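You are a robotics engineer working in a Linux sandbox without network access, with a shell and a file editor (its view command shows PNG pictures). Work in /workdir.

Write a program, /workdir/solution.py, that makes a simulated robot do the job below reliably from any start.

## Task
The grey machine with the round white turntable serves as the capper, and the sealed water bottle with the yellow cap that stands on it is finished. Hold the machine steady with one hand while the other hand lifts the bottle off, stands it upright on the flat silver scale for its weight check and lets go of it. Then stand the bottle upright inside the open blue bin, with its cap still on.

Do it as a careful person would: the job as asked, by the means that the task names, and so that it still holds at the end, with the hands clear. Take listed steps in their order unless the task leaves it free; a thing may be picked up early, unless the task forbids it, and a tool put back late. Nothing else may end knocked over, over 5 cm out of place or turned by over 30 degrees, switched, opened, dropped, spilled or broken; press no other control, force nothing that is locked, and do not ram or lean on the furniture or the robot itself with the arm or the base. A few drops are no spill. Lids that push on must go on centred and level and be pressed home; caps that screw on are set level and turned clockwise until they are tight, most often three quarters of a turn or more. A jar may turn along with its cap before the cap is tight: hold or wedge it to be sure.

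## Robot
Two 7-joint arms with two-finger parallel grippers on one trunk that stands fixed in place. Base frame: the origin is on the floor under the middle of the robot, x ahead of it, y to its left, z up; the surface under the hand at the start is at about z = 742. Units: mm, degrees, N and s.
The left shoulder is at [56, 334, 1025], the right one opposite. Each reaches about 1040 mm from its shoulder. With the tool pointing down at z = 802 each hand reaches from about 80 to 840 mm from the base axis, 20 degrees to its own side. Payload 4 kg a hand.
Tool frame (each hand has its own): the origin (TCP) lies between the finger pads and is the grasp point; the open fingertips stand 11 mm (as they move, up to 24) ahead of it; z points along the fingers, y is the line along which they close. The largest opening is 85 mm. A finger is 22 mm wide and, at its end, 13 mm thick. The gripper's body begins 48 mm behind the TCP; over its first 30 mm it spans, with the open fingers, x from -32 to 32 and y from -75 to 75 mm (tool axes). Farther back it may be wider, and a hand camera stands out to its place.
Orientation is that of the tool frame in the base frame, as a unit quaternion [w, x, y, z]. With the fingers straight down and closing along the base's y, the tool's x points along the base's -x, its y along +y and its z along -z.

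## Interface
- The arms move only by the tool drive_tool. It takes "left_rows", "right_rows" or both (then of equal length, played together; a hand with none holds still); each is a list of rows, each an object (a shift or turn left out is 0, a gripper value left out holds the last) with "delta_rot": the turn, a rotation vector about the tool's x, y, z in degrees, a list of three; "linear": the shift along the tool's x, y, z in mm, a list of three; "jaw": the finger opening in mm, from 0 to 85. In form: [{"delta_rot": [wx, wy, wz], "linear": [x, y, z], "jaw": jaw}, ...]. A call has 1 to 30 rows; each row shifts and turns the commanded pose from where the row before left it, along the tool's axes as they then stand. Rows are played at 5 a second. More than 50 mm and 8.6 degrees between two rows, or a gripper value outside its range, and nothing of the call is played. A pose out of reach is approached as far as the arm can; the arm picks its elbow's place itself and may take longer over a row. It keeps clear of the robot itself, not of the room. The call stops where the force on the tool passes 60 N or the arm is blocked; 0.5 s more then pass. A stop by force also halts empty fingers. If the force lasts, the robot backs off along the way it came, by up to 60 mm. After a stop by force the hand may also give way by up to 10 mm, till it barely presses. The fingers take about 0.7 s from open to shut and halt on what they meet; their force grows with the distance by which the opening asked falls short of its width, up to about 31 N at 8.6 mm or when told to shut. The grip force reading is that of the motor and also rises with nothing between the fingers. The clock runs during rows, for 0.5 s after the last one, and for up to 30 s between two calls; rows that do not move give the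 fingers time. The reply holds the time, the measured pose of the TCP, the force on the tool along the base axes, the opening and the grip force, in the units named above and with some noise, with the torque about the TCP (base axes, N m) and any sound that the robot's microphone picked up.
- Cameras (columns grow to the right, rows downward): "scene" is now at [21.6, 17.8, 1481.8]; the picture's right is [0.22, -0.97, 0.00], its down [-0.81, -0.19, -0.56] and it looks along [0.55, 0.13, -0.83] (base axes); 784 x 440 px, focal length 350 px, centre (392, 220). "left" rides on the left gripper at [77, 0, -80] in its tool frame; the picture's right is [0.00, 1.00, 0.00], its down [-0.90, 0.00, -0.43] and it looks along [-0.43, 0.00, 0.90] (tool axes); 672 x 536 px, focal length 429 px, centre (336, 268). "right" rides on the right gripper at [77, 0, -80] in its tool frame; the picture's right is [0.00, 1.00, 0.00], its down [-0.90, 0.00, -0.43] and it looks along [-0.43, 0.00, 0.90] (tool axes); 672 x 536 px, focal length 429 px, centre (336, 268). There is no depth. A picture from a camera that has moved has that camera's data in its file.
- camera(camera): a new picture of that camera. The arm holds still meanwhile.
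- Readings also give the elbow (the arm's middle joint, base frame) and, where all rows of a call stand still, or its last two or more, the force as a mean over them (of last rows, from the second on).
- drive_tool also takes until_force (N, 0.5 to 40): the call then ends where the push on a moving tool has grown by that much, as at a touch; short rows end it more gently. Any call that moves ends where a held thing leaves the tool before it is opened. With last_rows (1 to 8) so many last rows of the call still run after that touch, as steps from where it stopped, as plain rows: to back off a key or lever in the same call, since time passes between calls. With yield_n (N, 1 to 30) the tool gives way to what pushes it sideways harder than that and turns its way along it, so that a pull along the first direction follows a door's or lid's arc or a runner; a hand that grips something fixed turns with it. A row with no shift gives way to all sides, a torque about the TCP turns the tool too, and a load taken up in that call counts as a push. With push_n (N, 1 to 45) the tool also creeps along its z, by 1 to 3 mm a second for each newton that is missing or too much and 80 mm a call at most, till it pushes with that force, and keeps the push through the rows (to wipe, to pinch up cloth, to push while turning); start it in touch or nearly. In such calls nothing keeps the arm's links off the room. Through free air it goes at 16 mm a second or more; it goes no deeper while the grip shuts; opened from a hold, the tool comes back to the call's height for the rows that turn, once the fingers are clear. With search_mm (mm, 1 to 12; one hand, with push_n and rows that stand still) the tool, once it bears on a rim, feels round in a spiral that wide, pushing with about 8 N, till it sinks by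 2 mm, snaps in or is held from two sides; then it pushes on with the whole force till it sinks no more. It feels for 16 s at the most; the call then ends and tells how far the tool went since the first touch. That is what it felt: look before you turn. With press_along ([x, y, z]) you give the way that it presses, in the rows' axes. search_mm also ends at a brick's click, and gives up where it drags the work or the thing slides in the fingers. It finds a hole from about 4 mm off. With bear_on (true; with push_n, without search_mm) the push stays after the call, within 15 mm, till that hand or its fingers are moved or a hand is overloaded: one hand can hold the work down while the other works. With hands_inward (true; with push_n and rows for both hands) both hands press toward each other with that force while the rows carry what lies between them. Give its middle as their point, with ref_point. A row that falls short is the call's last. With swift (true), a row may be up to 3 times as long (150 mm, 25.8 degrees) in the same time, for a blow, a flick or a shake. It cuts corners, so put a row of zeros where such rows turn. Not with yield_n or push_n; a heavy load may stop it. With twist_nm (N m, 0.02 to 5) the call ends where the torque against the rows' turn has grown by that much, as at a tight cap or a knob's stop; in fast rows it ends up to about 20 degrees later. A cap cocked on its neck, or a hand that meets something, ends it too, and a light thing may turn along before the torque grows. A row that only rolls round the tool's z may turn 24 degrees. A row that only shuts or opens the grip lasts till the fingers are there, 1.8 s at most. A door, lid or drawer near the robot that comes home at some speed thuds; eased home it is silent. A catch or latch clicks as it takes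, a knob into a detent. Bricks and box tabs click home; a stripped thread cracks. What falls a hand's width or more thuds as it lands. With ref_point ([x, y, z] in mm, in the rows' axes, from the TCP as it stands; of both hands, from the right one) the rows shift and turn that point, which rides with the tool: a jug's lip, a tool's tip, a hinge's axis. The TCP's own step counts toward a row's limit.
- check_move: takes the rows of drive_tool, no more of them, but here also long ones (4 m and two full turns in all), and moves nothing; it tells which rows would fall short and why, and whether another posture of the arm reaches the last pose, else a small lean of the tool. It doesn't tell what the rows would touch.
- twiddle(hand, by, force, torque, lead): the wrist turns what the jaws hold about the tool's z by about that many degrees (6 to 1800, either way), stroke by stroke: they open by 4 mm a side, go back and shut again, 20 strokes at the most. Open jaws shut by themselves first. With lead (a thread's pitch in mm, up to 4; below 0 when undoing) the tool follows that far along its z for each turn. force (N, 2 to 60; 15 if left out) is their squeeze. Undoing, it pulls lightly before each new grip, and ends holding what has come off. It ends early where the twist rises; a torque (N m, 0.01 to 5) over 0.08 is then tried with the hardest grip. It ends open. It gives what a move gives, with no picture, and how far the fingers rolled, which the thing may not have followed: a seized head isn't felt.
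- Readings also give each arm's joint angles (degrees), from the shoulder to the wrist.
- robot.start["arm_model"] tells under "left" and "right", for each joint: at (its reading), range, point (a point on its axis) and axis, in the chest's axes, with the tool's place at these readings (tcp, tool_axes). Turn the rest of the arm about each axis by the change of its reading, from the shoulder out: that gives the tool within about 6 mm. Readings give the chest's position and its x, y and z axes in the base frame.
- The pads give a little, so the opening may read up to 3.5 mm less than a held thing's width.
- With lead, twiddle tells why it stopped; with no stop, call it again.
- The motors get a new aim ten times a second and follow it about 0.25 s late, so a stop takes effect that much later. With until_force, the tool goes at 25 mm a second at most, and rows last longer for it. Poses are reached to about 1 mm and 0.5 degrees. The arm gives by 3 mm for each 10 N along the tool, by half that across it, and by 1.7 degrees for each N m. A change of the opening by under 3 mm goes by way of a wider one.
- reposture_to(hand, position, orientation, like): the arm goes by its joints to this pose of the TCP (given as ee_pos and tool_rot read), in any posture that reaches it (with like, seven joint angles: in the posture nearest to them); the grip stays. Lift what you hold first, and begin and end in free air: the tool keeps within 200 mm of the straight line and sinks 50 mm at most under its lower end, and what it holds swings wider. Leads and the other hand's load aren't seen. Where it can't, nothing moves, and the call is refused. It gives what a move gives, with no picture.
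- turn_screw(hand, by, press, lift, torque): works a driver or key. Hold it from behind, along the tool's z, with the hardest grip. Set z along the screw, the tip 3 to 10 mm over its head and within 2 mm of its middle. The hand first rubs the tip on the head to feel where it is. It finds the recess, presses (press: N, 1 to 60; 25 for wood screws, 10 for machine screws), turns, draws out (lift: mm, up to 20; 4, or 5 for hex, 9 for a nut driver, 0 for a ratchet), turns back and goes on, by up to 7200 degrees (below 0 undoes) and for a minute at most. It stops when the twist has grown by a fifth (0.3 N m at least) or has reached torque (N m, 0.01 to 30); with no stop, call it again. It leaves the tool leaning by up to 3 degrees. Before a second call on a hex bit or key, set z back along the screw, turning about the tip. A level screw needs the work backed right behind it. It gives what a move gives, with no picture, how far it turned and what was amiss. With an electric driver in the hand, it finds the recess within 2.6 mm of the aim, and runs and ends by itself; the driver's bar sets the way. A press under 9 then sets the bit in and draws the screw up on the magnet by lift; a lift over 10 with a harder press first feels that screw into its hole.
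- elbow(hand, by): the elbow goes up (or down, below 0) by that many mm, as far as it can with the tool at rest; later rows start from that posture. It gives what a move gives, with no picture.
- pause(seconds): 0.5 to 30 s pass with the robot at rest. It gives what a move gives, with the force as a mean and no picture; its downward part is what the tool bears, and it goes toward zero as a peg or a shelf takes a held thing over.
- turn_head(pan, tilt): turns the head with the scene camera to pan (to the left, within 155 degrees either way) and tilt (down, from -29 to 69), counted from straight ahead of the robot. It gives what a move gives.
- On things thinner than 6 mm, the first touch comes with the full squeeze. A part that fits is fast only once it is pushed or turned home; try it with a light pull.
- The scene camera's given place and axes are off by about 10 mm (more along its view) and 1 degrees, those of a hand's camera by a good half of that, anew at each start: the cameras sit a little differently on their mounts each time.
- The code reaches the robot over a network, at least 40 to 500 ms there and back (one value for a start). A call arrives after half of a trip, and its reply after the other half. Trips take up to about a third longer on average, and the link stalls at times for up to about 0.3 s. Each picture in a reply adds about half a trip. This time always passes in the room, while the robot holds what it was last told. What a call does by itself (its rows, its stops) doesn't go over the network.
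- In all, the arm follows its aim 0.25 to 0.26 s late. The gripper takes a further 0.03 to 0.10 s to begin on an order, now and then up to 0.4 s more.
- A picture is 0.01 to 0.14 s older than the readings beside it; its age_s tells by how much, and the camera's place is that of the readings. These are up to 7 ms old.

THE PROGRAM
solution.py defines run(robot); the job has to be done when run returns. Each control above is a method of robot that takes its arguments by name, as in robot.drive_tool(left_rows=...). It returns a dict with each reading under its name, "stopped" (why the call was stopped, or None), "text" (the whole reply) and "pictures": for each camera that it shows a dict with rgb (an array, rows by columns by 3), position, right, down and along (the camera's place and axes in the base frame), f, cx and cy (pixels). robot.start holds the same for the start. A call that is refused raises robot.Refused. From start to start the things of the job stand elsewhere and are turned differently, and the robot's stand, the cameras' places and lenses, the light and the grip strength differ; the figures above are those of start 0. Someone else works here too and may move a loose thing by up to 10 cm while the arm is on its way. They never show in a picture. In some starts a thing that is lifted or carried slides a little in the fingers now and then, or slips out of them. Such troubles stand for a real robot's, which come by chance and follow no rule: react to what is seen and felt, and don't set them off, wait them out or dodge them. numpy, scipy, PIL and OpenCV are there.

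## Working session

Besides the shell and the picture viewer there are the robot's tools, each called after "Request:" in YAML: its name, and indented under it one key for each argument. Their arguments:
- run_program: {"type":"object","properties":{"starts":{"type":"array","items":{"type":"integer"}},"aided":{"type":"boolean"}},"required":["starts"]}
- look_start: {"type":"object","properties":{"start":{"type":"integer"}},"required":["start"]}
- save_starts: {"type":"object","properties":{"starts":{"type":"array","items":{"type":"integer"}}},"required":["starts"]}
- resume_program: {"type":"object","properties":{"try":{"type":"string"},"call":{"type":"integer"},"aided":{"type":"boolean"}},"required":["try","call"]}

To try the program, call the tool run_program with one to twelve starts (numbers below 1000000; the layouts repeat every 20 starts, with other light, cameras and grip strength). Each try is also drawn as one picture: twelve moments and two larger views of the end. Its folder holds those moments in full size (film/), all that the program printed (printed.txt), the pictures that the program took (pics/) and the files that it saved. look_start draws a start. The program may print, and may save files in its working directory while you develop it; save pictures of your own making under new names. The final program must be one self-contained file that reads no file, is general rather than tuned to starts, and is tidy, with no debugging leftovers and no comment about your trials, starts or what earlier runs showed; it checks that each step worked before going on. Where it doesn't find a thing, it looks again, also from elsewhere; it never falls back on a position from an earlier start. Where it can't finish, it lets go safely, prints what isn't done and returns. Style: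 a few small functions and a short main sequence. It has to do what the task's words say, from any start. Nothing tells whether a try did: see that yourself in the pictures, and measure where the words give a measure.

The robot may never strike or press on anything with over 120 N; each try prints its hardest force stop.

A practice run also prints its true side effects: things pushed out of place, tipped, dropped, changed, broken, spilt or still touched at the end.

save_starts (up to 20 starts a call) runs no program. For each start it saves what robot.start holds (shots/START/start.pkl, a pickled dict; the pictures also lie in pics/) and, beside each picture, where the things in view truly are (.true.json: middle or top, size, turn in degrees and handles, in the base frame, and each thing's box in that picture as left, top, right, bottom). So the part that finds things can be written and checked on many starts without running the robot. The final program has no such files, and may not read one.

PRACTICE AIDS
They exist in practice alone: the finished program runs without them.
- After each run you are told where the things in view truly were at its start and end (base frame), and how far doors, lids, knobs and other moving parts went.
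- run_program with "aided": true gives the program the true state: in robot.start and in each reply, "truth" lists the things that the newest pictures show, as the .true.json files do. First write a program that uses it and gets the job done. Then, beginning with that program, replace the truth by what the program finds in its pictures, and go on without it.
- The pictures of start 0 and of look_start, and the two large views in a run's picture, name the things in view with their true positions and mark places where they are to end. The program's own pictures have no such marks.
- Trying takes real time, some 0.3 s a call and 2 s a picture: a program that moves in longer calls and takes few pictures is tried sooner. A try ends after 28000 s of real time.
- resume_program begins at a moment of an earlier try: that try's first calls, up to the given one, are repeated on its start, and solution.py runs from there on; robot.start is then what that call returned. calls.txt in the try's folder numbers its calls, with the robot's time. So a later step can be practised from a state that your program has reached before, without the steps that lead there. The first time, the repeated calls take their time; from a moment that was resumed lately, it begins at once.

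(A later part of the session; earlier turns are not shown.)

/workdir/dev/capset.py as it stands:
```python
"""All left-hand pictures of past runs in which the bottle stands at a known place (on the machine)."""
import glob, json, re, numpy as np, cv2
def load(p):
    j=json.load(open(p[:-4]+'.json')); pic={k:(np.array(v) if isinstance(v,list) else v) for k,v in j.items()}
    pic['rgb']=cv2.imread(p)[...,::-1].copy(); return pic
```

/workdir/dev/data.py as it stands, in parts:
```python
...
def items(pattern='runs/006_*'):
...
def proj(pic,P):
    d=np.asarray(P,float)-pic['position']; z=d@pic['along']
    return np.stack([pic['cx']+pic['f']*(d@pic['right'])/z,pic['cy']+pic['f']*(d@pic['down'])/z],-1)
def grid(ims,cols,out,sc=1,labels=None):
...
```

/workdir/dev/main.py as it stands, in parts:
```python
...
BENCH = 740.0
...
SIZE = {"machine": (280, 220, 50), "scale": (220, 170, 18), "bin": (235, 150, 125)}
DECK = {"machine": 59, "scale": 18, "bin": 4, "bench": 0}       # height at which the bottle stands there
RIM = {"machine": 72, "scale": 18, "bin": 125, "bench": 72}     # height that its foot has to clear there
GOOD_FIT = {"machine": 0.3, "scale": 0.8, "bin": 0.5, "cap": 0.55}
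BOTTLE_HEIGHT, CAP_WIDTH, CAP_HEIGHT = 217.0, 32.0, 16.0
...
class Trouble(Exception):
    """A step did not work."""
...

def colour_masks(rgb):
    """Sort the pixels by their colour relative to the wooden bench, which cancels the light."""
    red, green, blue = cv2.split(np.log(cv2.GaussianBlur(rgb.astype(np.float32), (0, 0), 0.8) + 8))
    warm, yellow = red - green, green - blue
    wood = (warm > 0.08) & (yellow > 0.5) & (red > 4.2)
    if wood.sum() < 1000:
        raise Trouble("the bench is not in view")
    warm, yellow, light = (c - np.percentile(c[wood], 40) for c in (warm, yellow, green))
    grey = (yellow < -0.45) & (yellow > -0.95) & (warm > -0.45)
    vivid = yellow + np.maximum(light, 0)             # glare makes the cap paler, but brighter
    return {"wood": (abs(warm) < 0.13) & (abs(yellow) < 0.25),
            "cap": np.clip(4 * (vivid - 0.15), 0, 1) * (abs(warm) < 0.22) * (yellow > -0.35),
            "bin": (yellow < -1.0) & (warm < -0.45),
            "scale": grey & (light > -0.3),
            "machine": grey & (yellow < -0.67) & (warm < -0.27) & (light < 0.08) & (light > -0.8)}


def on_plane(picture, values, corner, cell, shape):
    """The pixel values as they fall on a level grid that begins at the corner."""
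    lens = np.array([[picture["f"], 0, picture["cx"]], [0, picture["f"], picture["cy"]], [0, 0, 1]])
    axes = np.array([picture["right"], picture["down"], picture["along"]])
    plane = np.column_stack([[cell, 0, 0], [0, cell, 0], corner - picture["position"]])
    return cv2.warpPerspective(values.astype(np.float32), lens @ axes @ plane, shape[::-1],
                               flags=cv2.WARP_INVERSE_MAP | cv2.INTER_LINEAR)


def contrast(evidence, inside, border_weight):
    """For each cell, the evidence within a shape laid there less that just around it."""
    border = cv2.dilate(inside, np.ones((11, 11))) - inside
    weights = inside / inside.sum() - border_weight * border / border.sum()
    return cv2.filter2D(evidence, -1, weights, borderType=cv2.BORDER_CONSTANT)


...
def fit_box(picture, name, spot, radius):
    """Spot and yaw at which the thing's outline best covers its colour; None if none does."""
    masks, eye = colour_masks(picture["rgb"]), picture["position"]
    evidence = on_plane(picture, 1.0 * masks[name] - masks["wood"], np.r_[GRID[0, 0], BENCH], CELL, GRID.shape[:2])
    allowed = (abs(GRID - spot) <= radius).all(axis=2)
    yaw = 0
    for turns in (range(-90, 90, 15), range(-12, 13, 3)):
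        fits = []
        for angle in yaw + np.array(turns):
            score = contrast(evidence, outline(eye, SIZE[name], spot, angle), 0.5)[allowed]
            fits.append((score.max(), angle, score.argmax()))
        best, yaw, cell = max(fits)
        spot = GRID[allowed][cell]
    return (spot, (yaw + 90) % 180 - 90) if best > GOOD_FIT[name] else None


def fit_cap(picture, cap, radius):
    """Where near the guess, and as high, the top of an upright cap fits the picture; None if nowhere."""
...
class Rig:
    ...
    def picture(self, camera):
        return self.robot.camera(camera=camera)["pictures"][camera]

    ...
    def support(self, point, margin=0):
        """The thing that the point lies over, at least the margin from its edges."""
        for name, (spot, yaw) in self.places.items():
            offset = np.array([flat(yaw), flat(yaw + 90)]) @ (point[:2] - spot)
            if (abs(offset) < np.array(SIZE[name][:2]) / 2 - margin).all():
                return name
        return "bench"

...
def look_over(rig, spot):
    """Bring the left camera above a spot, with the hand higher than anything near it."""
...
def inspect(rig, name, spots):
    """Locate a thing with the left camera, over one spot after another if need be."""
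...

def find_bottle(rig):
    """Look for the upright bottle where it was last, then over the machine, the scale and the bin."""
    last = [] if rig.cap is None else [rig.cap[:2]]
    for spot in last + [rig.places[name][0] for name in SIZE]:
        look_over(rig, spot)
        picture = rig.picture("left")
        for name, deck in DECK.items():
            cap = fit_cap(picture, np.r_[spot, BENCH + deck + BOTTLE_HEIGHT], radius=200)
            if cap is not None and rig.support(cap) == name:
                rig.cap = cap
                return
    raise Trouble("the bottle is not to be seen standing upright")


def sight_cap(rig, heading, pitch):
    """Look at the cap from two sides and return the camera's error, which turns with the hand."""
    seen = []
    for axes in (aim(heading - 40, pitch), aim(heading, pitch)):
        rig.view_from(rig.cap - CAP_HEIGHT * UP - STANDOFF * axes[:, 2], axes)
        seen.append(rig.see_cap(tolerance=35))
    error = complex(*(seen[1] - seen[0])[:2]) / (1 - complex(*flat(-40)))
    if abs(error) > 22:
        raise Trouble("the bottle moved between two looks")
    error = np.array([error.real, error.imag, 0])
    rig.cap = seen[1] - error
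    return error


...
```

View /workdir/dev/a.png

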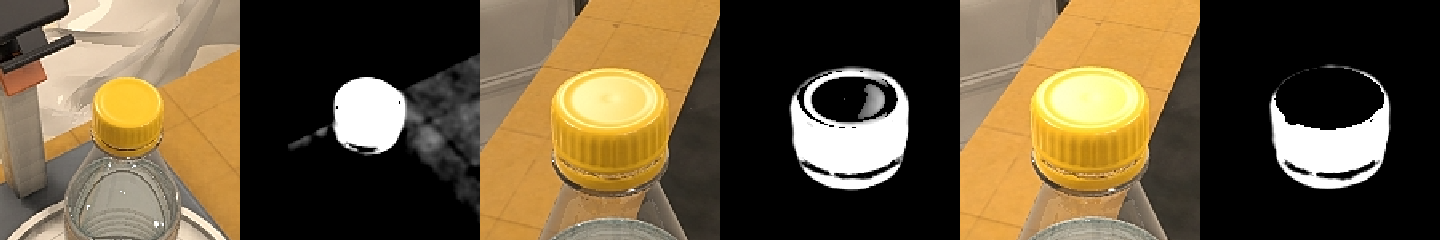

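```bash
cd /workdir/dev && ls ../runs | sed 's/_start.*//' | uniq -c && nproc && cat > mkset.py <<'EOF'
import sys,pickle,os; sys.path.insert(0,'/workdir/dev')
from capset import *; import main as M
from data import proj
from multiprocessing import Pool
LAY={}
for s in list(range(20))+list(range(100,120)):
    for f in glob.glob(f'/workdir/shots/{s}/pics/*.true.json'):
        for t in json.load(open(f))['things']: LAY.setdefault(s%20,{}).setdefault(t['name'],t)
def lay(s):
    T=LAY[s%20]; b=T.get('nut bin') or T['parts bin']
    m=np.array(T['turntable scanner']['centre'][:2]); 
    return dict(machine=m,scale=m+[-238,230],bin=np.array((b.get('centre') or b.get('top'))[:2]),binyaw=b['yaw'])
def one(p):
    s=int(re.search(r'start(\d+)',p).group(1)); L=lay(s); pic=load(p); best=None
    for name,spot in (('machine',L['machine']-[13,0]),('scale',L['scale']+[18,0]),('bin',L['bin'])):
        cap=np.r_[spot,740+M.DECK[name]+217]
        if (cap-pic['position'])@pic['along']<40: continue
        u,v=proj(pic,cap)
        if not(10<u<662 and 10<v<526): continue
        M.GOOD_FIT['cap']=0.33
        try: c=M.fit_cap(pic,cap,60)
        except M.Trouble: c=None
        if c is not None and np.linalg.norm(c-cap)<(20 if name=='machine' else 35): best=(p,name,c,cap)
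    return best
if __name__=='__main__':
    P=[p for p in sorted(glob.glob('/workdir/runs/*/pics/*_left.png')) if int(p.split('/')[3][:3])>=7 and '000_left' not in p]
    print(len(P))
    with Pool(8) as pool: R=[r for r in pool.map(one,P,8) if r]
    pickle.dump(R,open('caps.pkl','wb')); print(len(R),{n:sum(r[1]==n for r in R) for n in ('machine','scale','bin')})
    for k in range(20): print(k,lay(k))
EOF
time python3 mkset.py
```

```text
      1 002
      1 003
      1 004
      1 005
      8 006
      2 008
      2 009
      6 010
      8 011
     12 012
      9 013
      4 014
     10 015
      1 016
     12 017
2
1165
908 {'machine': 347, 'scale': 436, 'bin': 125}
0 {'machine': array([ 823., -100.]), 'scale': array([585., 130.]), 'bin': array([320., 415.]), 'binyaw': 64.0}
1 {'machine': array([ 873., -200.]), 'scale': array([635.,  30.]), 'bin': array([349.,  79.]), 'binyaw': 94.0}
2 {'machine': array([ 823., -150.]), 'scale': array([585.,  80.]), 'bin': array([303., 353.]), 'binyaw': -178.0}
3 {'machine': array([ 823., -100.]), 'scale': array([585., 130.]), 'bin': array([337., 196.]), 'binyaw': 5.0}
4 {'machine': array([ 823., -200.]), 'scale': array([585.,  30.]), 'bin': array([334., 351.]), 'binyaw': 43.0}
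5 {'machine': array([ 823., -150.]), 'scale': array([585.,  80.]), 'bin': array([384., 124.]), 'binyaw': -1.0}
6 {'machine': array([ 823., -200.]), 'scale': array([585.,  30.]), 'bin': array([300., 393.]), 'binyaw': 175.0}
7 {'machine': array([ 823., -200.]), 'scale': array([585.,  30.]), 'bin': array([298., 208.]), 'binyaw': -173.0}
8 {'machine': array([ 873., -100.]), 'scale': array([635., 130.]), 'bin': array([388., 234.]), 'binyaw': 150.0}
9 {'machine': array([ 873., -100.]), 'scale': array([635., 130.]), 'bin': array([383., 469.]), 'binyaw': -86.0}
10 {'machine': array([ 823., -100.]), 'scale': array([585., 130.]), 'bin': array([319.,  96.]), 'binyaw': 53.0}
11 {'machine': array([ 823., -100.]), 'scale': array([585., 130.]), 'bin': array([355., 319.]), 'binyaw': -8.0}
12 {'machine': array([ 873., -150.]), 'scale': array([635.,  80.]), 'bin': array([394.,  75.]), 'binyaw': 155.0}
13 {'machine': array([ 823., -150.]), 'scale': array([585.,  80.]), 'bin': array([352., 387.]), 'binyaw': -156.0}
14 {'machine': array([ 823., -200.]), 'scale': array([585.,  30.]), 'bin': array([299., 288.]), 'binyaw': -160.0}
15 {'machine': array([ 823., -100.]), 'scale': array([585., 130.]), 'bin': array([343., 406.]), 'binyaw': 109.0}
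16 {'machine': array([ 823., -200.]), 'scale': array([585.,  30.]), 'bin': array([342., 201.]), 'binyaw': -178.0}
17 {'machine': array([ 823., -150.]), 'scale': array([585.,  80.]), 'bin': array([328.,  56.]), 'binyaw': -153.0}
18 {'machine': array([ 823., -150.]), 'scale': array([585.,  80.]), 'bin': array([324., 392.]), 'binyaw': -90.0}
19 {'machine': array([ 823., -150.]), 'scale': array([585.,  80.]), 'bin': array([336., 237.]), 'binyaw': -18.0}
real	0m40.078s
user	1m8.361s
sys	0m9.111s
```

```bash
cd /workdir/dev && cat > c2.py <<'EOF'
import sys,pickle; sys.path.insert(0,'/workdir/dev')
from capset import *; import main as M
from data import proj
from multiprocessing import Pool
cv2.setNumThreads(1)
def evid(rgb):
    red, green, blue = cv2.split(np.log(cv2.GaussianBlur(rgb.astype(np.float32), (0, 0), 0.8) + 8))
    warm, yellow = red - green, green - blue
    wood = (warm > 0.08) & (yellow > 0.5) & (red > 4.2)
    if wood.sum()<1000: return None
    warm, yellow, light = (c - np.percentile(c[wood], 40) for c in (warm, yellow, green))
    vivid = yellow + np.maximum(light, 0)
    old=np.clip(4 * (vivid - 0.15), 0, 1) * (abs(warm) < 0.22) * (yellow > -0.35)
    out={'old':old}
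    out['g50']=np.maximum(old,(green>np.log(235))&(yellow>-0.5)&(light>0.15))
    near=cv2.morphologyEx(old.astype(np.float32),cv2.MORPH_CLOSE,np.ones((41,41)))
    out['close']=np.where(green>np.log(225),near,old)
    out['g50close']=np.maximum(out['g50'],np.where(green>np.log(225),cv2.morphologyEx(out['g50'].astype(np.float32),cv2.MORPH_CLOSE,np.ones((41,41))),0))
    return out
def fit(picture,ev,cap,radius,mask=None):
    eye, corner = picture["position"], cap - [radius, radius, 0]
    evidence = M.on_plane(picture, ev, corner, 1, (2 * radius, 2 * radius))
    for _ in range(2):
        lower_end = 60 + (eye - cap)[:2] * 16 / (eye[2] - cap[2] + 16)
        inside = cv2.line(np.zeros((121, 121), np.float32), (60, 60), [round(v) for v in lower_end], 1.0, 30)
        S=cv2.GaussianBlur(M.contrast(evidence, inside, 1.0), (0, 0), 1.5)
        if mask is not None:
            cv2.circle(S,(radius,radius),mask,0,-1); return S.max()
        _, best, _, cell = cv2.minMaxLoc(S)
        cap = corner + [*cell, 0]
    return cap,best
def one(r):
    p,name,c,cap=r; pic=load(p); res={}
    for g in (0.6,1,1.2,1.4):
        E=evid(np.clip(pic['rgb']*g,0,255))
        if E is None: res[g]=None; continue
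        for k,ev in E.items():
            f,s=fit(pic,ev,c+[7,-9,0],80)
            res[g,k]=(s,np.linalg.norm(f-c),fit(pic,ev,c,200,mask=45))
    return res
if __name__=='__main__':
    R=pickle.load(open('caps.pkl','rb')); R=[r for r in R if int(r[0].split('/')[3][:3])>=11][::2]
    with Pool(2) as pool: O=pool.map(one,R,8)
    pickle.dump((R,O),open('c2.pkl','wb'))
    print(len(R))
    for g in (0.6,1,1.2,1.4):
        for k in ('old','g50','close','g50close'):
            A=np.array([o[g,k] for o in O if (g,k) in o])
            print(g,k.ljust(9),len(A),'true min/1%/5%',np.percentile(A[:,0],[0,1,5]).round(2),'err>3:',(A[:,1]>3).sum(),'err>8:',(A[:,1]>8).sum(),'false 95/99/max',np.percentile(A[:,2],[95,99,100]).round(2))
EOF
time python3 c2.py
```

```text
381
0.6 old       381 true min/1%/5% [0.57 0.63 0.71] err>3: 0 err>8: 0 false 95/99/max [0.59 0.67 0.7 ]
0.6 g50       381 true min/1%/5% [0.57 0.63 0.71] err>3: 0 err>8: 0 false 95/99/max [0.59 0.67 0.7 ]
0.6 close     381 true min/1%/5% [0.57 0.63 0.71] err>3: 0 err>8: 0 false 95/99/max [0.59 0.67 0.7 ]
0.6 g50close  381 true min/1%/5% [0.57 0.63 0.71] err>3: 0 err>8: 0 false 95/99/max [0.59 0.67 0.7 ]
1 old       381 true min/1%/5% [0.57 0.63 0.71] err>3: 0 err>8: 0 false 95/99/max [0.47 0.58 0.58]
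1 g50       381 true min/1%/5% [0.61 0.66 0.71] err>3: 0 err>8: 0 false 95/99/max [0.47 0.57 0.6 ]
1 close     381 true min/1%/5% [0.61 0.66 0.71] err>3: 0 err>8: 0 false 95/99/max [0.47 0.57 0.6 ]
1 g50close  381 true min/1%/5% [0.61 0.66 0.71] err>3: 0 err>8: 0 false 95/99/max [0.47 0.57 0.6 ]
1.2 old       381 true min/1%/5% [0.14 0.26 0.38] err>3: 12 err>8: 2 false 95/99/max [0.36 0.58 0.59]
1.2 g50       381 true min/1%/5% [0.37 0.59 0.7 ] err>3: 0 err>8: 0 false 95/99/max [0.54 0.58 0.7 ]
1.2 close     381 true min/1%/5% [0.32 0.41 0.67] err>3: 8 err>8: 0 false 95/99/max [0.49 0.56 0.62]
1.2 g50close  381 true min/1%/5% [0.62 0.66 0.72] err>3: 0 err>8: 0 false 95/99/max [0.55 0.61 0.7 ]
1.4 old       381 true min/1%/5% [0.01 0.03 0.09] err>3: 105 err>8: 34 false 95/99/max [0.37 0.56 0.59]
1.4 g50       381 true min/1%/5% [0.15 0.26 0.44] err>3: 0 err>8: 0 false 95/99/max [0.59 0.68 0.7 ]
1.4 close     381 true min/1%/5% [0.02 0.07 0.18] err>3: 72 err>8: 15 false 95/99/max [0.4  0.5  0.57]
1.4 g50close  381 true min/1%/5% [0.32 0.59 0.7 ] err>3: 0 err>8: 0 false 95/99/max [0.61 0.68 0.69]
real	2m13.540s
user	4m12.561s
sys	0m7.908s
```

```bash
cd /workdir/dev && cat > c3.py <<'EOF'
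from c2 import *
from data import grid
R,O=pickle.load(open('c2.pkl','rb'))
k='g50close'
for g in (0.6,1,1.2,1.4):
    d=np.array([o[g,k][0]-o[g,k][2] for o in O]); print(g,np.sort(d)[:8].round(2))
ims=[];lab=[]
for g in (0.6,1,1.2,1.4):
    d=np.array([o[g,k][0]-o[g,k][2] for o in O])
    for i in np.argsort(d)[:2]:
        pic=load(R[i][0]); rgb=np.clip(pic['rgb']*g,0,255)
        ims+=[rgb,evid(rgb)[k]*255]; lab+=[f"{R[i][0][14:]} g{g}",f"{O[i][g,k][0]:.2f} {O[i][g,k][2]:.2f}"]
grid(ims,4,'a.png',sc=0.5,labels=lab)
EOF
python3 c3.py
```

```text
0.6 [-0.01 -0.    0.09  0.1   0.11  0.13  0.14  0.14]
1 [0.13 0.14 0.15 0.18 0.18 0.18 0.2  0.21]
1.2 [0.09 0.15 0.17 0.18 0.18 0.2  0.2  0.2 ]
1.4 [-0.31 -0.14  0.09  0.09  0.12  0.13  0.13  0.13]
```

View /workdir/dev/a.png

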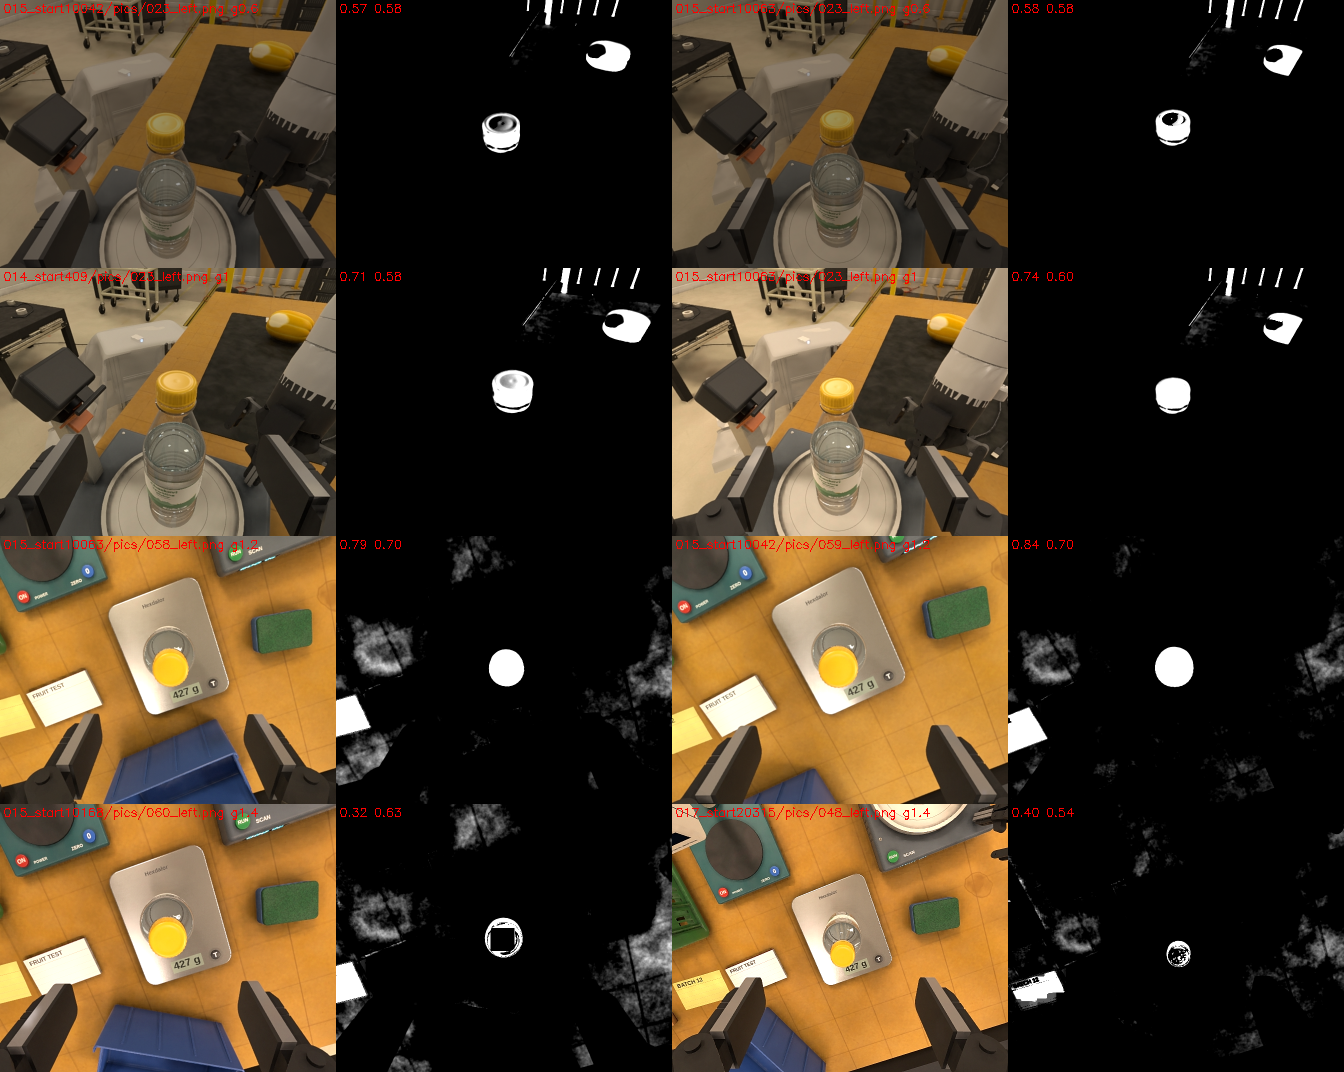

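```bash
cd /workdir/dev && python3 - <<'EOF'
s=open('c2.py').read()
a=s.index("    warm, yellow, light = (c"); b=s.index("def fit(")
s=s[:a]+'''    warm, yellow, light = (c - np.percentile(c[wood], 40) for c in (warm, yellow, green))
    vivid = yellow + np.maximum(light, 0)
    base=np.clip(4 * (vivid - 0.15), 0, 1) * (warm < 0.22)*((warm>-0.22)|(red>np.log(255))) * (yellow > -0.35)
    glare=(green>np.log(235))&(yellow>-0.5)&(light>0.15)
    K=np.ones((41,41)); cl=lambda e:cv2.morphologyEx(e.astype(np.float32),cv2.MORPH_CLOSE,K)
    out={}
    out['A']=np.maximum(base,glare)
    out['B']=np.where(light>0.15,cl(out['A']),out['A'])
    out['C']=np.where(green>np.log(225),cl(out['A']),out['A'])
    e=np.clip(4*(vivid+0.5*(green>np.log(240))*(light>0.15)-0.15),0,1)*(warm<0.22)*(red>green-0.03)*(yellow>-0.5)
    out['D']=e
    out['E']=np.where(light>0.15,cl(e),e)
    return out
'''+s[b:]
s=s.replace("('old','g50','close','g50close')","'ABCDE'").replace("(0.6,1,1.2,1.4)","(0.7,1,1.25,1.5)")
s=s.replace("round(2))\n","round(2),'margin',np.sort(A[:,0]-A[:,2])[:3].round(2))\n")
open('c4.py','w').write(s)
EOF
time python3 c4.py
```

```text
381
0.7 A         381 true min/1%/5% [0.57 0.63 0.71] err>3: 0 err>8: 0 false 95/99/max [0.56 0.63 0.68] margin [-0.01 -0.01  0.1 ]
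0.7 B         381 true min/1%/5% [0.61 0.66 0.71] err>3: 0 err>8: 0 false 95/99/max [0.65 0.68 0.72] margin [0.05 0.05 0.09]
0.7 C         381 true min/1%/5% [0.57 0.63 0.71] err>3: 0 err>8: 0 false 95/99/max [0.56 0.63 0.68] margin [-0.01 -0.01  0.1 ]
0.7 D         381 true min/1%/5% [0.59 0.63 0.71] err>3: 0 err>8: 0 false 95/99/max [0.64 0.68 0.7 ] margin [0.01 0.07 0.08]
0.7 E         381 true min/1%/5% [0.61 0.66 0.71] err>3: 0 err>8: 0 false 95/99/max [0.65 0.68 0.72] margin [0.05 0.05 0.09]
1 A         381 true min/1%/5% [0.61 0.66 0.71] err>3: 0 err>8: 0 false 95/99/max [0.47 0.57 0.6 ] margin [0.13 0.13 0.13]
1 B         381 true min/1%/5% [0.62 0.64 0.7 ] err>3: 0 err>8: 0 false 95/99/max [0.58 0.66 0.71] margin [0.06 0.06 0.1 ]
1 C         381 true min/1%/5% [0.61 0.66 0.71] err>3: 0 err>8: 0 false 95/99/max [0.47 0.57 0.6 ] margin [0.13 0.14 0.15]
1 D         381 true min/1%/5% [0.61 0.66 0.71] err>3: 0 err>8: 0 false 95/99/max [0.63 0.68 0.7 ] margin [0.07 0.07 0.09]
1 E         381 true min/1%/5% [0.62 0.64 0.7 ] err>3: 0 err>8: 0 false 95/99/max [0.63 0.68 0.71] margin [0.06 0.06 0.09]
1.25 A         381 true min/1%/5% [0.62 0.66 0.72] err>3: 0 err>8: 0 false 95/99/max [0.56 0.66 0.7 ] margin [0.09 0.14 0.14]
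1.25 B         381 true min/1%/5% [0.62 0.64 0.7 ] err>3: 0 err>8: 0 false 95/99/max [0.58 0.67 0.69] margin [0.1  0.1  0.14]
1.25 C         381 true min/1%/5% [0.62 0.66 0.72] err>3: 0 err>8: 0 false 95/99/max [0.57 0.69 0.7 ] margin [0.09 0.13 0.13]
1.25 D         381 true min/1%/5% [0.62 0.66 0.71] err>3: 0 err>8: 0 false 95/99/max [0.63 0.68 0.7 ] margin [0.08 0.08 0.09]
1.25 E         381 true min/1%/5% [0.62 0.64 0.7 ] err>3: 0 err>8: 0 false 95/99/max [0.63 0.68 0.71] margin [0.07 0.07 0.1 ]
1.5 A         381 true min/1%/5% [0.63 0.65 0.71] err>3: 0 err>8: 0 false 95/99/max [0.64 0.69 0.7 ] margin [0.07 0.08 0.09]
1.5 B         381 true min/1%/5% [0.53 0.57 0.69] err>3: 0 err>8: 0 false 95/99/max [0.62 0.68 0.7 ] margin [0.07 0.09 0.11]
1.5 C         381 true min/1%/5% [0.54 0.59 0.71] err>3: 0 err>8: 0 false 95/99/max [0.64 0.69 0.7 ] margin [0.08 0.1  0.11]
1.5 D         381 true min/1%/5% [0.58 0.63 0.71] err>3: 0 err>8: 0 false 95/99/max [0.65 0.69 0.7 ] margin [0.02 0.04 0.08]
1.5 E         381 true min/1%/5% [0.55 0.58 0.68] err>3: 0 err>8: 0 false 95/99/max [0.64 0.69 0.7 ] margin [0.07 0.07 0.11]
real	2m34.165s
user	4m55.772s
sys	0m5.882s
```

```bash
cd /workdir/dev && python3 - <<'EOF'
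s=open('main.py').read()
old=s[s.index('    warm, yellow, light = (c - np.percentile'):s.index('            "bin": (yellow < -1.0)')]
new='''    warm, yellow, light = (c - np.percentile(c[wood], 40) for c in (warm, yellow, green))
    grey = (yellow < -0.45) & (yellow > -0.95) & (warm > -0.45)
    vivid = np.clip(4 * (yellow + np.maximum(light, 0) - 0.15), 0, 1) * (yellow > -0.35)
    golden = (warm < 0.22) & ((warm > -0.22) | (red > np.log(255)))       # overexposed red tells no hue
    glare = (green > np.log(235)) & (light > 0.15) & (yellow > -0.5)      # pale, but still yellow
    return {"wood": (abs(warm) < 0.13) & (abs(yellow) < 0.25),
            "cap": np.maximum(vivid * golden, glare),
'''
s=s.replace(old,new); open('main.py','w').write(s)
EOF
ls ../runs/017_start30001/pics | grep png | tr '\n' ' '
cat > b1.py <<'EOF'
import sys; sys.path.insert(0,'/workdir/dev')
from capset import *; import main as M
from data import grid, proj
from mkset import lay
L=lay(30001); ims=[];lab=[]
for p in sorted(glob.glob('/workdir/runs/017_start30001/pics/*.png'))[-8:]+sorted(glob.glob('/workdir/runs/017_start30001/pics/*scene.png'))[-3:]:
    pic=load(p); f=M.fit_box(pic,'bin',L['bin'],150); print(p[-14:],f,pic['position'])
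    if f is not None:
        ims+=[pic['rgb']]; lab+=[p[-14:]+str(f[0]-L['bin'])]
grid(ims,3,'a.png',sc=0.55,labels=lab)
EOF
python3 b1.py
```

```text
000_left.png 000_right.png 000_scene.png 006_scene.png 007_scene.png 008_scene.png 010_left.png 011_scene.png 014_right.png 021_left.png 023_left.png 026_left.png 029_left.png 032_left.png 040_scene.png 047_left.png 048_left.png 053_scene.png 055_left.png 057_left.png 060_left.png 062_left.png 064_left.png 074_left.png 076_left.png 082_left.png 083_left.png s/057_left.png None [ 655.3  -33.  1141.8]
s/060_left.png (array([342.,  64.]), np.int64(3)) [ 676.   -15.5 1140.3]
s/062_left.png None [ 687.    -6.9 1098.5]
s/064_left.png None [ 697.5  -13.6 1053.4]
s/074_left.png (array([330.,  72.]), np.int64(3)) [ 338.    16.4 1183.4]
s/076_left.png (array([334.,  72.]), np.int64(3)) [ 364.2   26.8 1184.7]
s/082_left.png (array([334.,  68.]), np.int64(3)) [ 381.5    7.9 1224.5]
s/083_left.png (array([334.,  68.]), np.int64(3)) [ 381.5    8.  1224.6]
/011_scene.png (array([310.,  72.]), np.int64(3)) [  27.    14.8 1487.2]
/040_scene.png (array([310.,  72.]), np.int64(3)) [  26.6   14.9 1487.3]
/053_scene.png (array([310.,  72.]), np.int64(3)) [  27.    14.8 1487.2]
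```

View /workdir/dev/a.png

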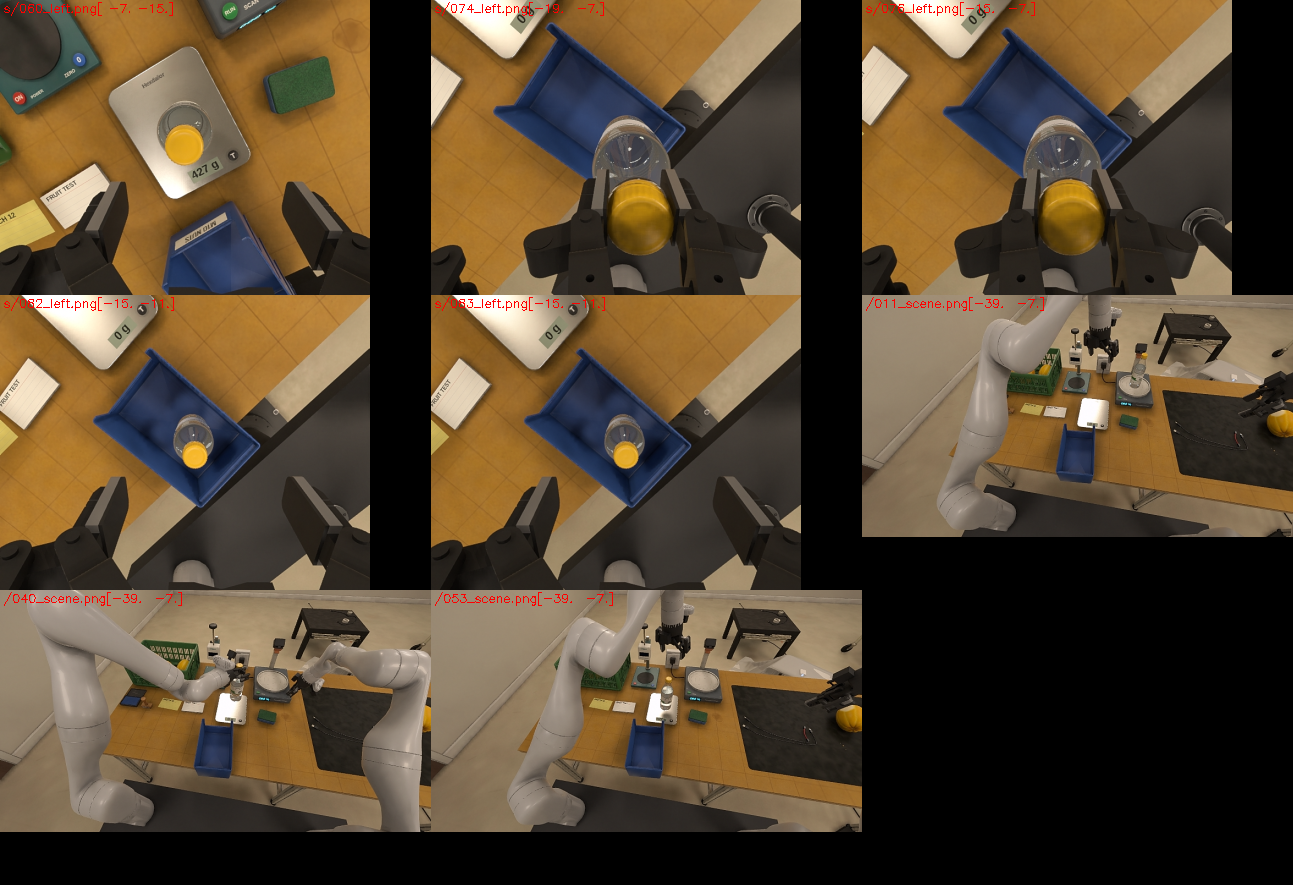

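```bash
cd /workdir/dev && cat > b2.py <<'EOF'
import sys,pickle,inspect,importlib; sys.path.insert(0,'/workdir/dev')
from capset import *
M=importlib.import_module(sys.argv[1] if len(sys.argv)>1 else 'main')
from mkset import lay
from multiprocessing import Pool
cv2.setNumThreads(1)
src=inspect.getsource(M.fit_box).replace('return (spot, (yaw + 90) % 180 - 90) if best > GOOD_FIT[name] else None','return spot,(yaw+90)%180-90,best')
exec(src,M.__dict__)
VAR={'1':[1,1,1],'0.7':[.7]*3,'1.25':[1.25]*3,'1.5':[1.5]*3,'warm':[1.08,1,.9],'cold':[.92,1,1.1]}
def jobs():
    for d in sorted(glob.glob('/workdir/runs/*')):
        if int(d.split('/')[-1][:3]) not in (11,12,15,17): continue
        s=int(d.split('start')[-1]); P=sorted(glob.glob(d+'/pics/*.png')); sc=[p for p in P if 'scene' in p][1:]; le=[p for p in P if 'left' in p][1:]; ri=[p for p in P if 'right' in p][1:]
        for n in ('machine','scale','bin'): yield ('wide '+n,n,sc[0],s)
        yield ('left scale','scale',le[0],s); yield ('right machine','machine',ri[0],s); yield('scene scale2','scale',sc[3],s)
        if s!=20357:
            yield ('scene scale3','scale',sc[4],s); yield ('left bin held','bin',le[-3],s); yield ('left bin','bin',le[-1],s); yield ('left scale bottle','scale',le[7],s)
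def one(j):
    kind,name,p,s=j; pic=load(p); rgb=pic['rgb']; t=lay(s)[name]; out={}
    for k,g in VAR.items():
        pic['rgb']=np.clip(rgb*np.array(g),0,255)
        try: f=M.fit_box(pic,name,*((np.array([620,50]),[370,550]) if kind.startswith('wide') else (t+[20,-10],150)))
        except M.Trouble: f=(t+999,0,-1)
        out[k]=(f[2],np.linalg.norm(f[0]-t),*(f[0]-t),f[1])
    return out
if __name__=='__main__':
    J=list(jobs())
    with Pool(2) as pool: O=pool.map(one,J,4)
    pickle.dump((J,O),open('b2.pkl','wb'))
    for kind in dict.fromkeys(j[0] for j in J):
        print(kind)
        for k in VAR:
            A=np.array([o[k] for j,o in zip(J,O) if j[0]==kind]); th=M.GOOD_FIT[[j[1] for j in J if j[0]==kind][0]]; ok=A[:,0]>th
            print('  ',k.ljust(5),len(A),'score min/med',np.percentile(A[:,0],[0,50]).round(2),'missed',(~ok).sum(),'err med/max of accepted',np.percentile(A[ok,1],[50,100]).round(0) if ok.any() else None,'>60:',(A[ok,1]>60).sum())
EOF
time python3 b2.py
```

```text
wide machine
   1     42 score min/med [0.48 0.57] missed 0 err med/max of accepted [17. 39.] >60: 0
   0.7   42 score min/med [0.4  0.48] missed 0 err med/max of accepted [17. 39.] >60: 0
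   1.25  42 score min/med [0.26 0.6 ] missed 1 err med/max of accepted [17. 39.] >60: 0
   1.5   42 score min/med [0.25 0.61] missed 1 err med/max of accepted [17. 39.] >60: 0
   warm  42 score min/med [0.33 0.56] missed 0 err med/max of accepted [17. 39.] >60: 0
   cold  42 score min/med [0.48 0.58] missed 0 err med/max of accepted [17. 39.] >60: 0
wide scale
   1     42 score min/med [1.   1.34] missed 0 err med/max of accepted [14. 38.] >60: 0
   0.7   42 score min/med [1.01 1.34] missed 0 err med/max of accepted [15. 38.] >60: 0
   1.25  42 score min/med [1.   1.33] missed 0 err med/max of accepted [14. 38.] >60: 0
   1.5   42 score min/med [1.   1.33] missed 0 err med/max of accepted [14. 38.] >60: 0
   warm  42 score min/med [1.01 1.34] missed 0 err med/max of accepted [15. 38.] >60: 0
   cold  42 score min/med [1.   1.33] missed 0 err med/max of accepted [14. 38.] >60: 0
wide bin
   1     42 score min/med [0.56 0.99] missed 0 err med/max of accepted [12. 60.] >60: 0
   0.7   42 score min/med [0.55 0.98] missed 0 err med/max of accepted [13. 60.] >60: 0
   1.25  42 score min/med [0.57 0.99] missed 0 err med/max of accepted [13. 60.] >60: 0
   1.5   42 score min/med [0.57 0.99] missed 0 err med/max of accepted [12. 60.] >60: 0
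   warm  42 score min/med [0.57 0.99] missed 0 err med/max of accepted [12. 60.] >60: 0
   cold  42 score min/med [0.56 0.98] missed 0 err med/max of accepted [12. 60.] >60: 0
left scale
   1     42 score min/med [1.29 1.4 ] missed 0 err med/max of accepted [ 6. 17.] >60: 0
   0.7   42 score min/med [1.29 1.4 ] missed 0 err med/max of accepted [ 6. 17.] >60: 0
   1.25  42 score min/med [1.29 1.4 ] missed 0 err med/max of accepted [ 6. 17.] >60: 0
   1.5   42 score min/med [1.08 1.4 ] missed 0 err med/max of accepted [ 6. 17.] >60: 0
   warm  42 score min/med [1.29 1.4 ] missed 0 err med/max of accepted [ 6. 17.] >60: 0
   cold  42 score min/med [1.29 1.4 ] missed 0 err med/max of accepted [ 6. 17.] >60: 0
right machine
   1     42 score min/med [0.42 0.49] missed 0 err med/max of accepted [ 8. 14.] >60: 0
   0.7   42 score min/med [0.39 0.46] missed 0 err med/max of accepted [ 8. 14.] >60: 0
   1.25  42 score min/med [0.43 0.49] missed 0 err med/max of accepted [ 8. 14.] >60: 0
   1.5   42 score min/med [0.22 0.49] missed 2 err med/max of accepted [ 8. 14.] >60: 0
   warm  42 score min/med [0.42 0.49] missed 0 err med/max of accepted [ 8. 14.] >60: 0
   cold  42 score min/med [0.42 0.49] missed 0 err med/max of accepted [ 8. 14.] >60: 0
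scene scale2
   1     42 score min/med [1.02 1.34] missed 0 err med/max of accepted [14. 38.] >60: 0
   0.7   42 score min/med [1.02 1.34] missed 0 err med/max of accepted [15. 38.] >60: 0
   1.25  42 score min/med [1.02 1.34] missed 0 err med/max of accepted [14. 38.] >60: 0
   1.5   42 score min/med [1.01 1.34] missed 0 err med/max of accepted [14. 38.] >60: 0
   warm  42 score min/med [1.02 1.34] missed 0 err med/max of accepted [15. 38.] >60: 0
   cold  42 score min/med [1.02 1.34] missed 0 err med/max of accepted [14. 38.] >60: 0
scene scale3
   1     41 score min/med [0.93 1.28] missed 0 err med/max of accepted [14. 38.] >60: 0
   0.7   41 score min/med [0.94 1.28] missed 0 err med/max of accepted [14. 38.] >60: 0
   1.25  41 score min/med [0.93 1.27] missed 0 err med/max of accepted [14. 38.] >60: 0
   1.5   41 score min/med [0.93 1.27] missed 0 err med/max of accepted [14. 38.] >60: 0
   warm  41 score min/med [0.93 1.28] missed 0 err med/max of accepted [14. 38.] >60: 0
   cold  41 score min/med [0.93 1.27] missed 0 err med/max of accepted [14. 38.] >60: 0
left bin held
   1     41 score min/med [0.58 0.79] missed 0 err med/max of accepted [ 6. 16.] >60: 0
   0.7   41 score min/med [0.56 0.75] missed 0 err med/max of accepted [ 6. 16.] >60: 0
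   1.25  41 score min/med [0.59 0.8 ] missed 0 err med/max of accepted [ 6. 16.] >60: 0
   1.5   41 score min/med [0.6 0.8] missed 0 err med/max of accepted [ 6. 16.] >60: 0
   warm  41 score min/med [0.59 0.8 ] missed 0 err med/max of accepted [ 6. 16.] >60: 0
   cold  41 score min/med [0.57 0.77] missed 0 err med/max of accepted [ 6. 16.] >60: 0
left bin
   1     41 score min/med [0.75 0.93] missed 0 err med/max of accepted [ 4. 16.] >60: 0
   0.7   41 score min/med [0.71 0.9 ] missed 0 err med/max of accepted [ 4. 16.] >60: 0
   1.25  41 score min/med [0.78 0.96] missed 0 err med/max of accepted [ 5. 16.] >60: 0
   1.5   41 score min/med [0.72 0.96] missed 0 err med/max of accepted [ 5. 16.] >60: 0
   warm  41 score min/med [0.76 0.95] missed 0 err med/max of accepted [ 4. 16.] >60: 0
   cold  41 score min/med [0.73 0.91] missed 0 err med/max of accepted [ 4. 16.] >60: 0
left scale bottle
   1     41 score min/med [1.2  1.31] missed 0 err med/max of accepted [ 6. 17.] >60: 0
   0.7   41 score min/med [1.19 1.31] missed 0 err med/max of accepted [ 6. 17.] >60: 0
   1.25  41 score min/med [1.21 1.32] missed 0 err med/max of accepted [ 6. 17.] >60: 0
   1.5   41 score min/med [1.22 1.32] missed 0 err med/max of accepted [ 6. 17.] >60: 0
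   warm  41 score min/med [1.19 1.31] missed 0 err med/max of accepted [ 6. 17.] >60: 0
   cold  41 score min/med [1.21 1.31] missed 0 err med/max of accepted [ 6. 17.] >60: 0
real	5m49.083s
user	11m11.557s
sys	0m6.301s
```

```bash
cd /workdir/dev && cat > b3.py <<'EOF'
import sys; sys.argv=sys.argv[:1]
from b2 import *
from data import grid
J,O=pickle.load(open('b2.pkl','rb')); ims=[];lab=[]
for j,o in zip(J,O):
    for k in VAR:
        if j[1]=='machine' and o[k][0]<0.34:
            pic=load(j[2]); rgb=np.clip(pic['rgb']*np.array(VAR[k]),0,255); m=M.colour_masks(rgb)
            ims+=[rgb,np.dstack([m['machine'],m['wood'],m['scale']])*255]; lab+=[j[2][14:]+k,str(np.round(o[k],2))]; print(j,k,np.round(o[k],2))
grid(ims,4,'a.png',sc=0.45,labels=lab)
EOF
python3 b3.py
```

```text
('wide machine', 'machine', '/workdir/runs/012_start48213/pics/006_scene.png', 48213) 1.25 [  0.26  61.29 -61.     6.     0.  ]
('wide machine', 'machine', '/workdir/runs/012_start48213/pics/006_scene.png', 48213) 1.5 [  0.25  37.48 -37.     6.     0.  ]
('wide machine', 'machine', '/workdir/runs/012_start48213/pics/006_scene.png', 48213) warm [ 0.33  9.22 -9.    2.    0.  ]
('right machine', 'machine', '/workdir/runs/012_start48213/pics/015_right.png', 48213) 1.5 [ 0.22 10.82 -9.    6.    0.  ]
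('right machine', 'machine', '/workdir/runs/015_start10147/pics/014_right.png', 10147) 1.5 [0.24 3.   3.   0.   0.  ]
```

View /workdir/dev/a.png

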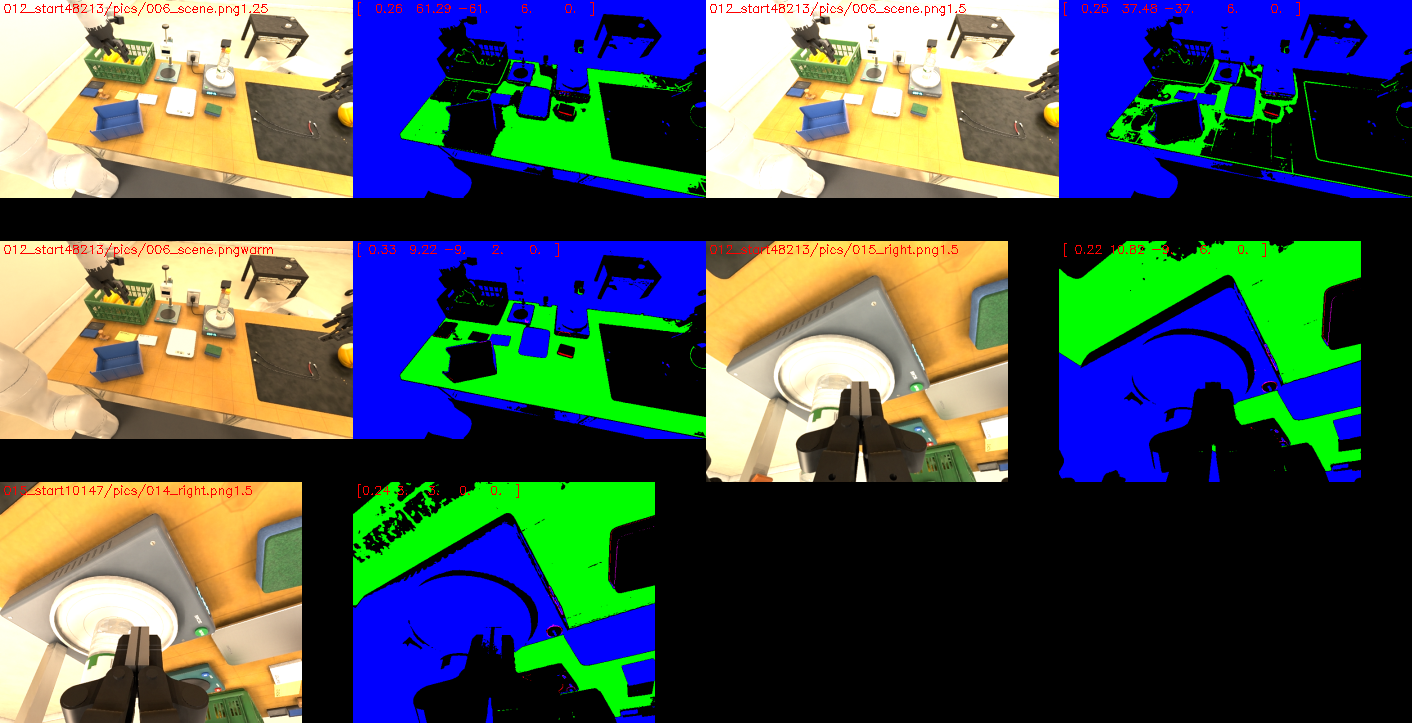

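```bash
cd /workdir/dev && python3 - <<'EOF'
s=open('main.py').read()
old=s[s.index('def colour_masks'):s.index('def on_plane')]
new='''def colour_masks(rgb):
    """Sort the pixels by their colour relative to the wooden bench, which cancels the light."""
    red, green, blue = cv2.split(np.log(cv2.GaussianBlur(rgb.astype(np.float32), (0, 0), 0.8) + 8))
    warm, yellow = red - green, green - blue
    clipped = red > np.log(255)           # how warm an overexposed pixel is can't be told
    wood = (warm > 0.08) & (yellow > 0.5) & (red > 4.2)
    if (wood & ~clipped).sum() < 300:
        raise Trouble("the bench is not in view")
    warm -= np.percentile(warm[wood & ~clipped], 40)
    yellow, light = (c - np.percentile(c[wood], 40) for c in (yellow, green))
    grey = (yellow < -0.45) & (yellow > -0.95) & (warm > -0.45)
    vivid = np.clip(4 * (yellow + np.maximum(light, 0) - 0.15), 0, 1) * (yellow > -0.35)
    glare = (green > np.log(235)) & (light > 0.15) & (yellow > -0.5)
    return {"wood": ((abs(warm) < 0.13) | clipped) & (abs(yellow) < 0.25),
            "cap": np.maximum(vivid * ((abs(warm) < 0.22) | clipped & (warm < 0)), glare),
            "bin": (yellow < -1.0) & (warm < -0.45),
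            "scale": grey & (light > -0.3),
            "machine": grey & (yellow < -0.67) & (warm < -0.27) & (light < 0.08) & (light > -0.8)}


'''
open('main_b.py','w').write(s.replace(old,new))
EOF
python3 b2.py main_b > b2_b.txt; grep -A6 -E "machine" b2_b.txt | head -16; grep -v "missed 0" b2_b.txt | grep score; grep score b2_b.txt | grep -v ">60: 0"; awk '/score/{print $5}' b2_b.txt | tr -d '[' | tr '\n' ' '
```

```text
wide machine
   1     42 score min/med [0.49 0.57] missed 0 err med/max of accepted [17. 39.] >60: 0
   0.7   42 score min/med [0.4  0.48] missed 0 err med/max of accepted [17. 39.] >60: 0
   1.25  42 score min/med [0.47 0.6 ] missed 0 err med/max of accepted [17. 39.] >60: 0
   1.5   42 score min/med [0.33 0.63] missed 0 err med/max of accepted [17. 39.] >60: 0
   warm  42 score min/med [0.46 0.56] missed 0 err med/max of accepted [17. 39.] >60: 0
   cold  42 score min/med [0.48 0.58] missed 0 err med/max of accepted [17. 39.] >60: 0
--
right machine
   1     42 score min/med [0.42 0.49] missed 0 err med/max of accepted [ 8. 14.] >60: 0
   0.7   42 score min/med [0.39 0.46] missed 0 err med/max of accepted [ 8. 14.] >60: 0
   1.25  42 score min/med [0.43 0.49] missed 0 err med/max of accepted [ 8. 14.] >60: 0
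   1.5   42 score min/med [0.43 0.5 ] missed 0 err med/max of accepted [ 8. 14.] >60: 0
   warm  42 score min/med [0.42 0.49] missed 0 err med/max of accepted [ 8. 14.] >60: 0
   cold  42 score min/med [0.42 0.49] missed 0 err med/max of accepted [ 8. 14.] >60: 0
0.49 0.4 0.47 0.33 0.46 0.48 1. 1.01 1. 1. 1.01 1. 0.56 0.55 0.57 0.57 0.57 0.56 1.29 1.29 1.29 1.29 1.29 1.29 0.42 0.39 0.43 0.43 0.42 0.42 1.02 1.02 1.02 1.01 1.02 1.02 0.93 0.94 0.93 0.93 0.93 0.93 0.58 0.56 0.59 0.59 0.59 0.57 0.75 0.71 0.76 0.77 0.76 0.73 1.2 1.19 1.2 1.21 1.19 1.21 
```

```bash
cd /workdir/dev && cp main_b.py main.py && python3 - <<'EOF'
s=open('main.py').read()
old=s[s.index('def find_bottle'):s.index('def sight_cap')]
new='''def cap_near(rig, spot):
    """Look over a spot for the cap of a bottle that stands on anything there; None if there is none."""
    look_over(rig, spot)
    picture = rig.picture("left")
    for name, deck in DECK.items():
        cap = fit_cap(picture, np.r_[spot, BENCH + deck + BOTTLE_HEIGHT], radius=200)
        if cap is not None and rig.support(cap) == name:
            return cap
    return None


def find_bottle(rig):
    """Look for the upright bottle where it was last, then over the machine, the scale and the bin."""
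    last = [] if rig.cap is None else [rig.cap[:2]]
    for spot in last + [rig.places[name][0] for name in SIZE]:
        for _ in range(2):                # lower yellow things seem to shift when the camera follows them
            cap = cap_near(rig, spot)
            if cap is None:
                break
            if np.linalg.norm(cap[:2] - spot) < 35:
                rig.cap = cap
                return
            spot = cap[:2]
    raise Trouble("the bottle is not to be seen standing upright")


'''
s=s.replace(old,new).replace('"cap": 0.55}','"cap": 0.45}')
open('main.py','w').write(s)
s=open('c4.py').read()
a=s.index("def evid("); b=s.index("def fit(")
s=s[:a]+'''def evid(rgb):
    try: return {'A':M.colour_masks(rgb)['cap']}
    except M.Trouble: return None
'''+s[b:]
s=s.replace("'ABCDE'","'A'").replace("[::2]","")
s=s.replace("    with Pool(2)","    R+=[(f'/workdir/runs/017_start20357/pics/{n}_left.png','machine',np.array([808,-150,1016.]),None) for n in ('024','034','044','054','064')]\n    with Pool(2)")
s+="    print([np.round(o[1,'A'],2) for o in O[-5:]])\n"
open('c5.py','w').write(s)
EOF
python3 c5.py
```

```text
767
0.7 A         767 true min/1%/5% [0.38 0.49 0.69] err>3: 0 err>8: 0 false 95/99/max [0.58 0.64 0.68] margin [-0.18 -0.18 -0.18]
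1 A         767 true min/1%/5% [0.59 0.64 0.71] err>3: 0 err>8: 0 false 95/99/max [0.56 0.59 0.6 ] margin [0.05 0.06 0.12]
1.25 A         767 true min/1%/5% [0.59 0.63 0.71] err>3: 0 err>8: 0 false 95/99/max [0.58 0.67 0.7 ] margin [0.01 0.01 0.02]
1.5 A         767 true min/1%/5% [0.44 0.55 0.7 ] err>3: 8 err>8: 8 false 95/99/max [0.64 0.7  0.72] margin [-0.15 -0.15 -0.14]
[array([0.77, 1.  , 0.57]), array([0.8 , 1.  , 0.51]), array([0.79, 1.  , 0.49]), array([0.8 , 1.  , 0.51]), array([0.78, 1.  , 0.49])]
```

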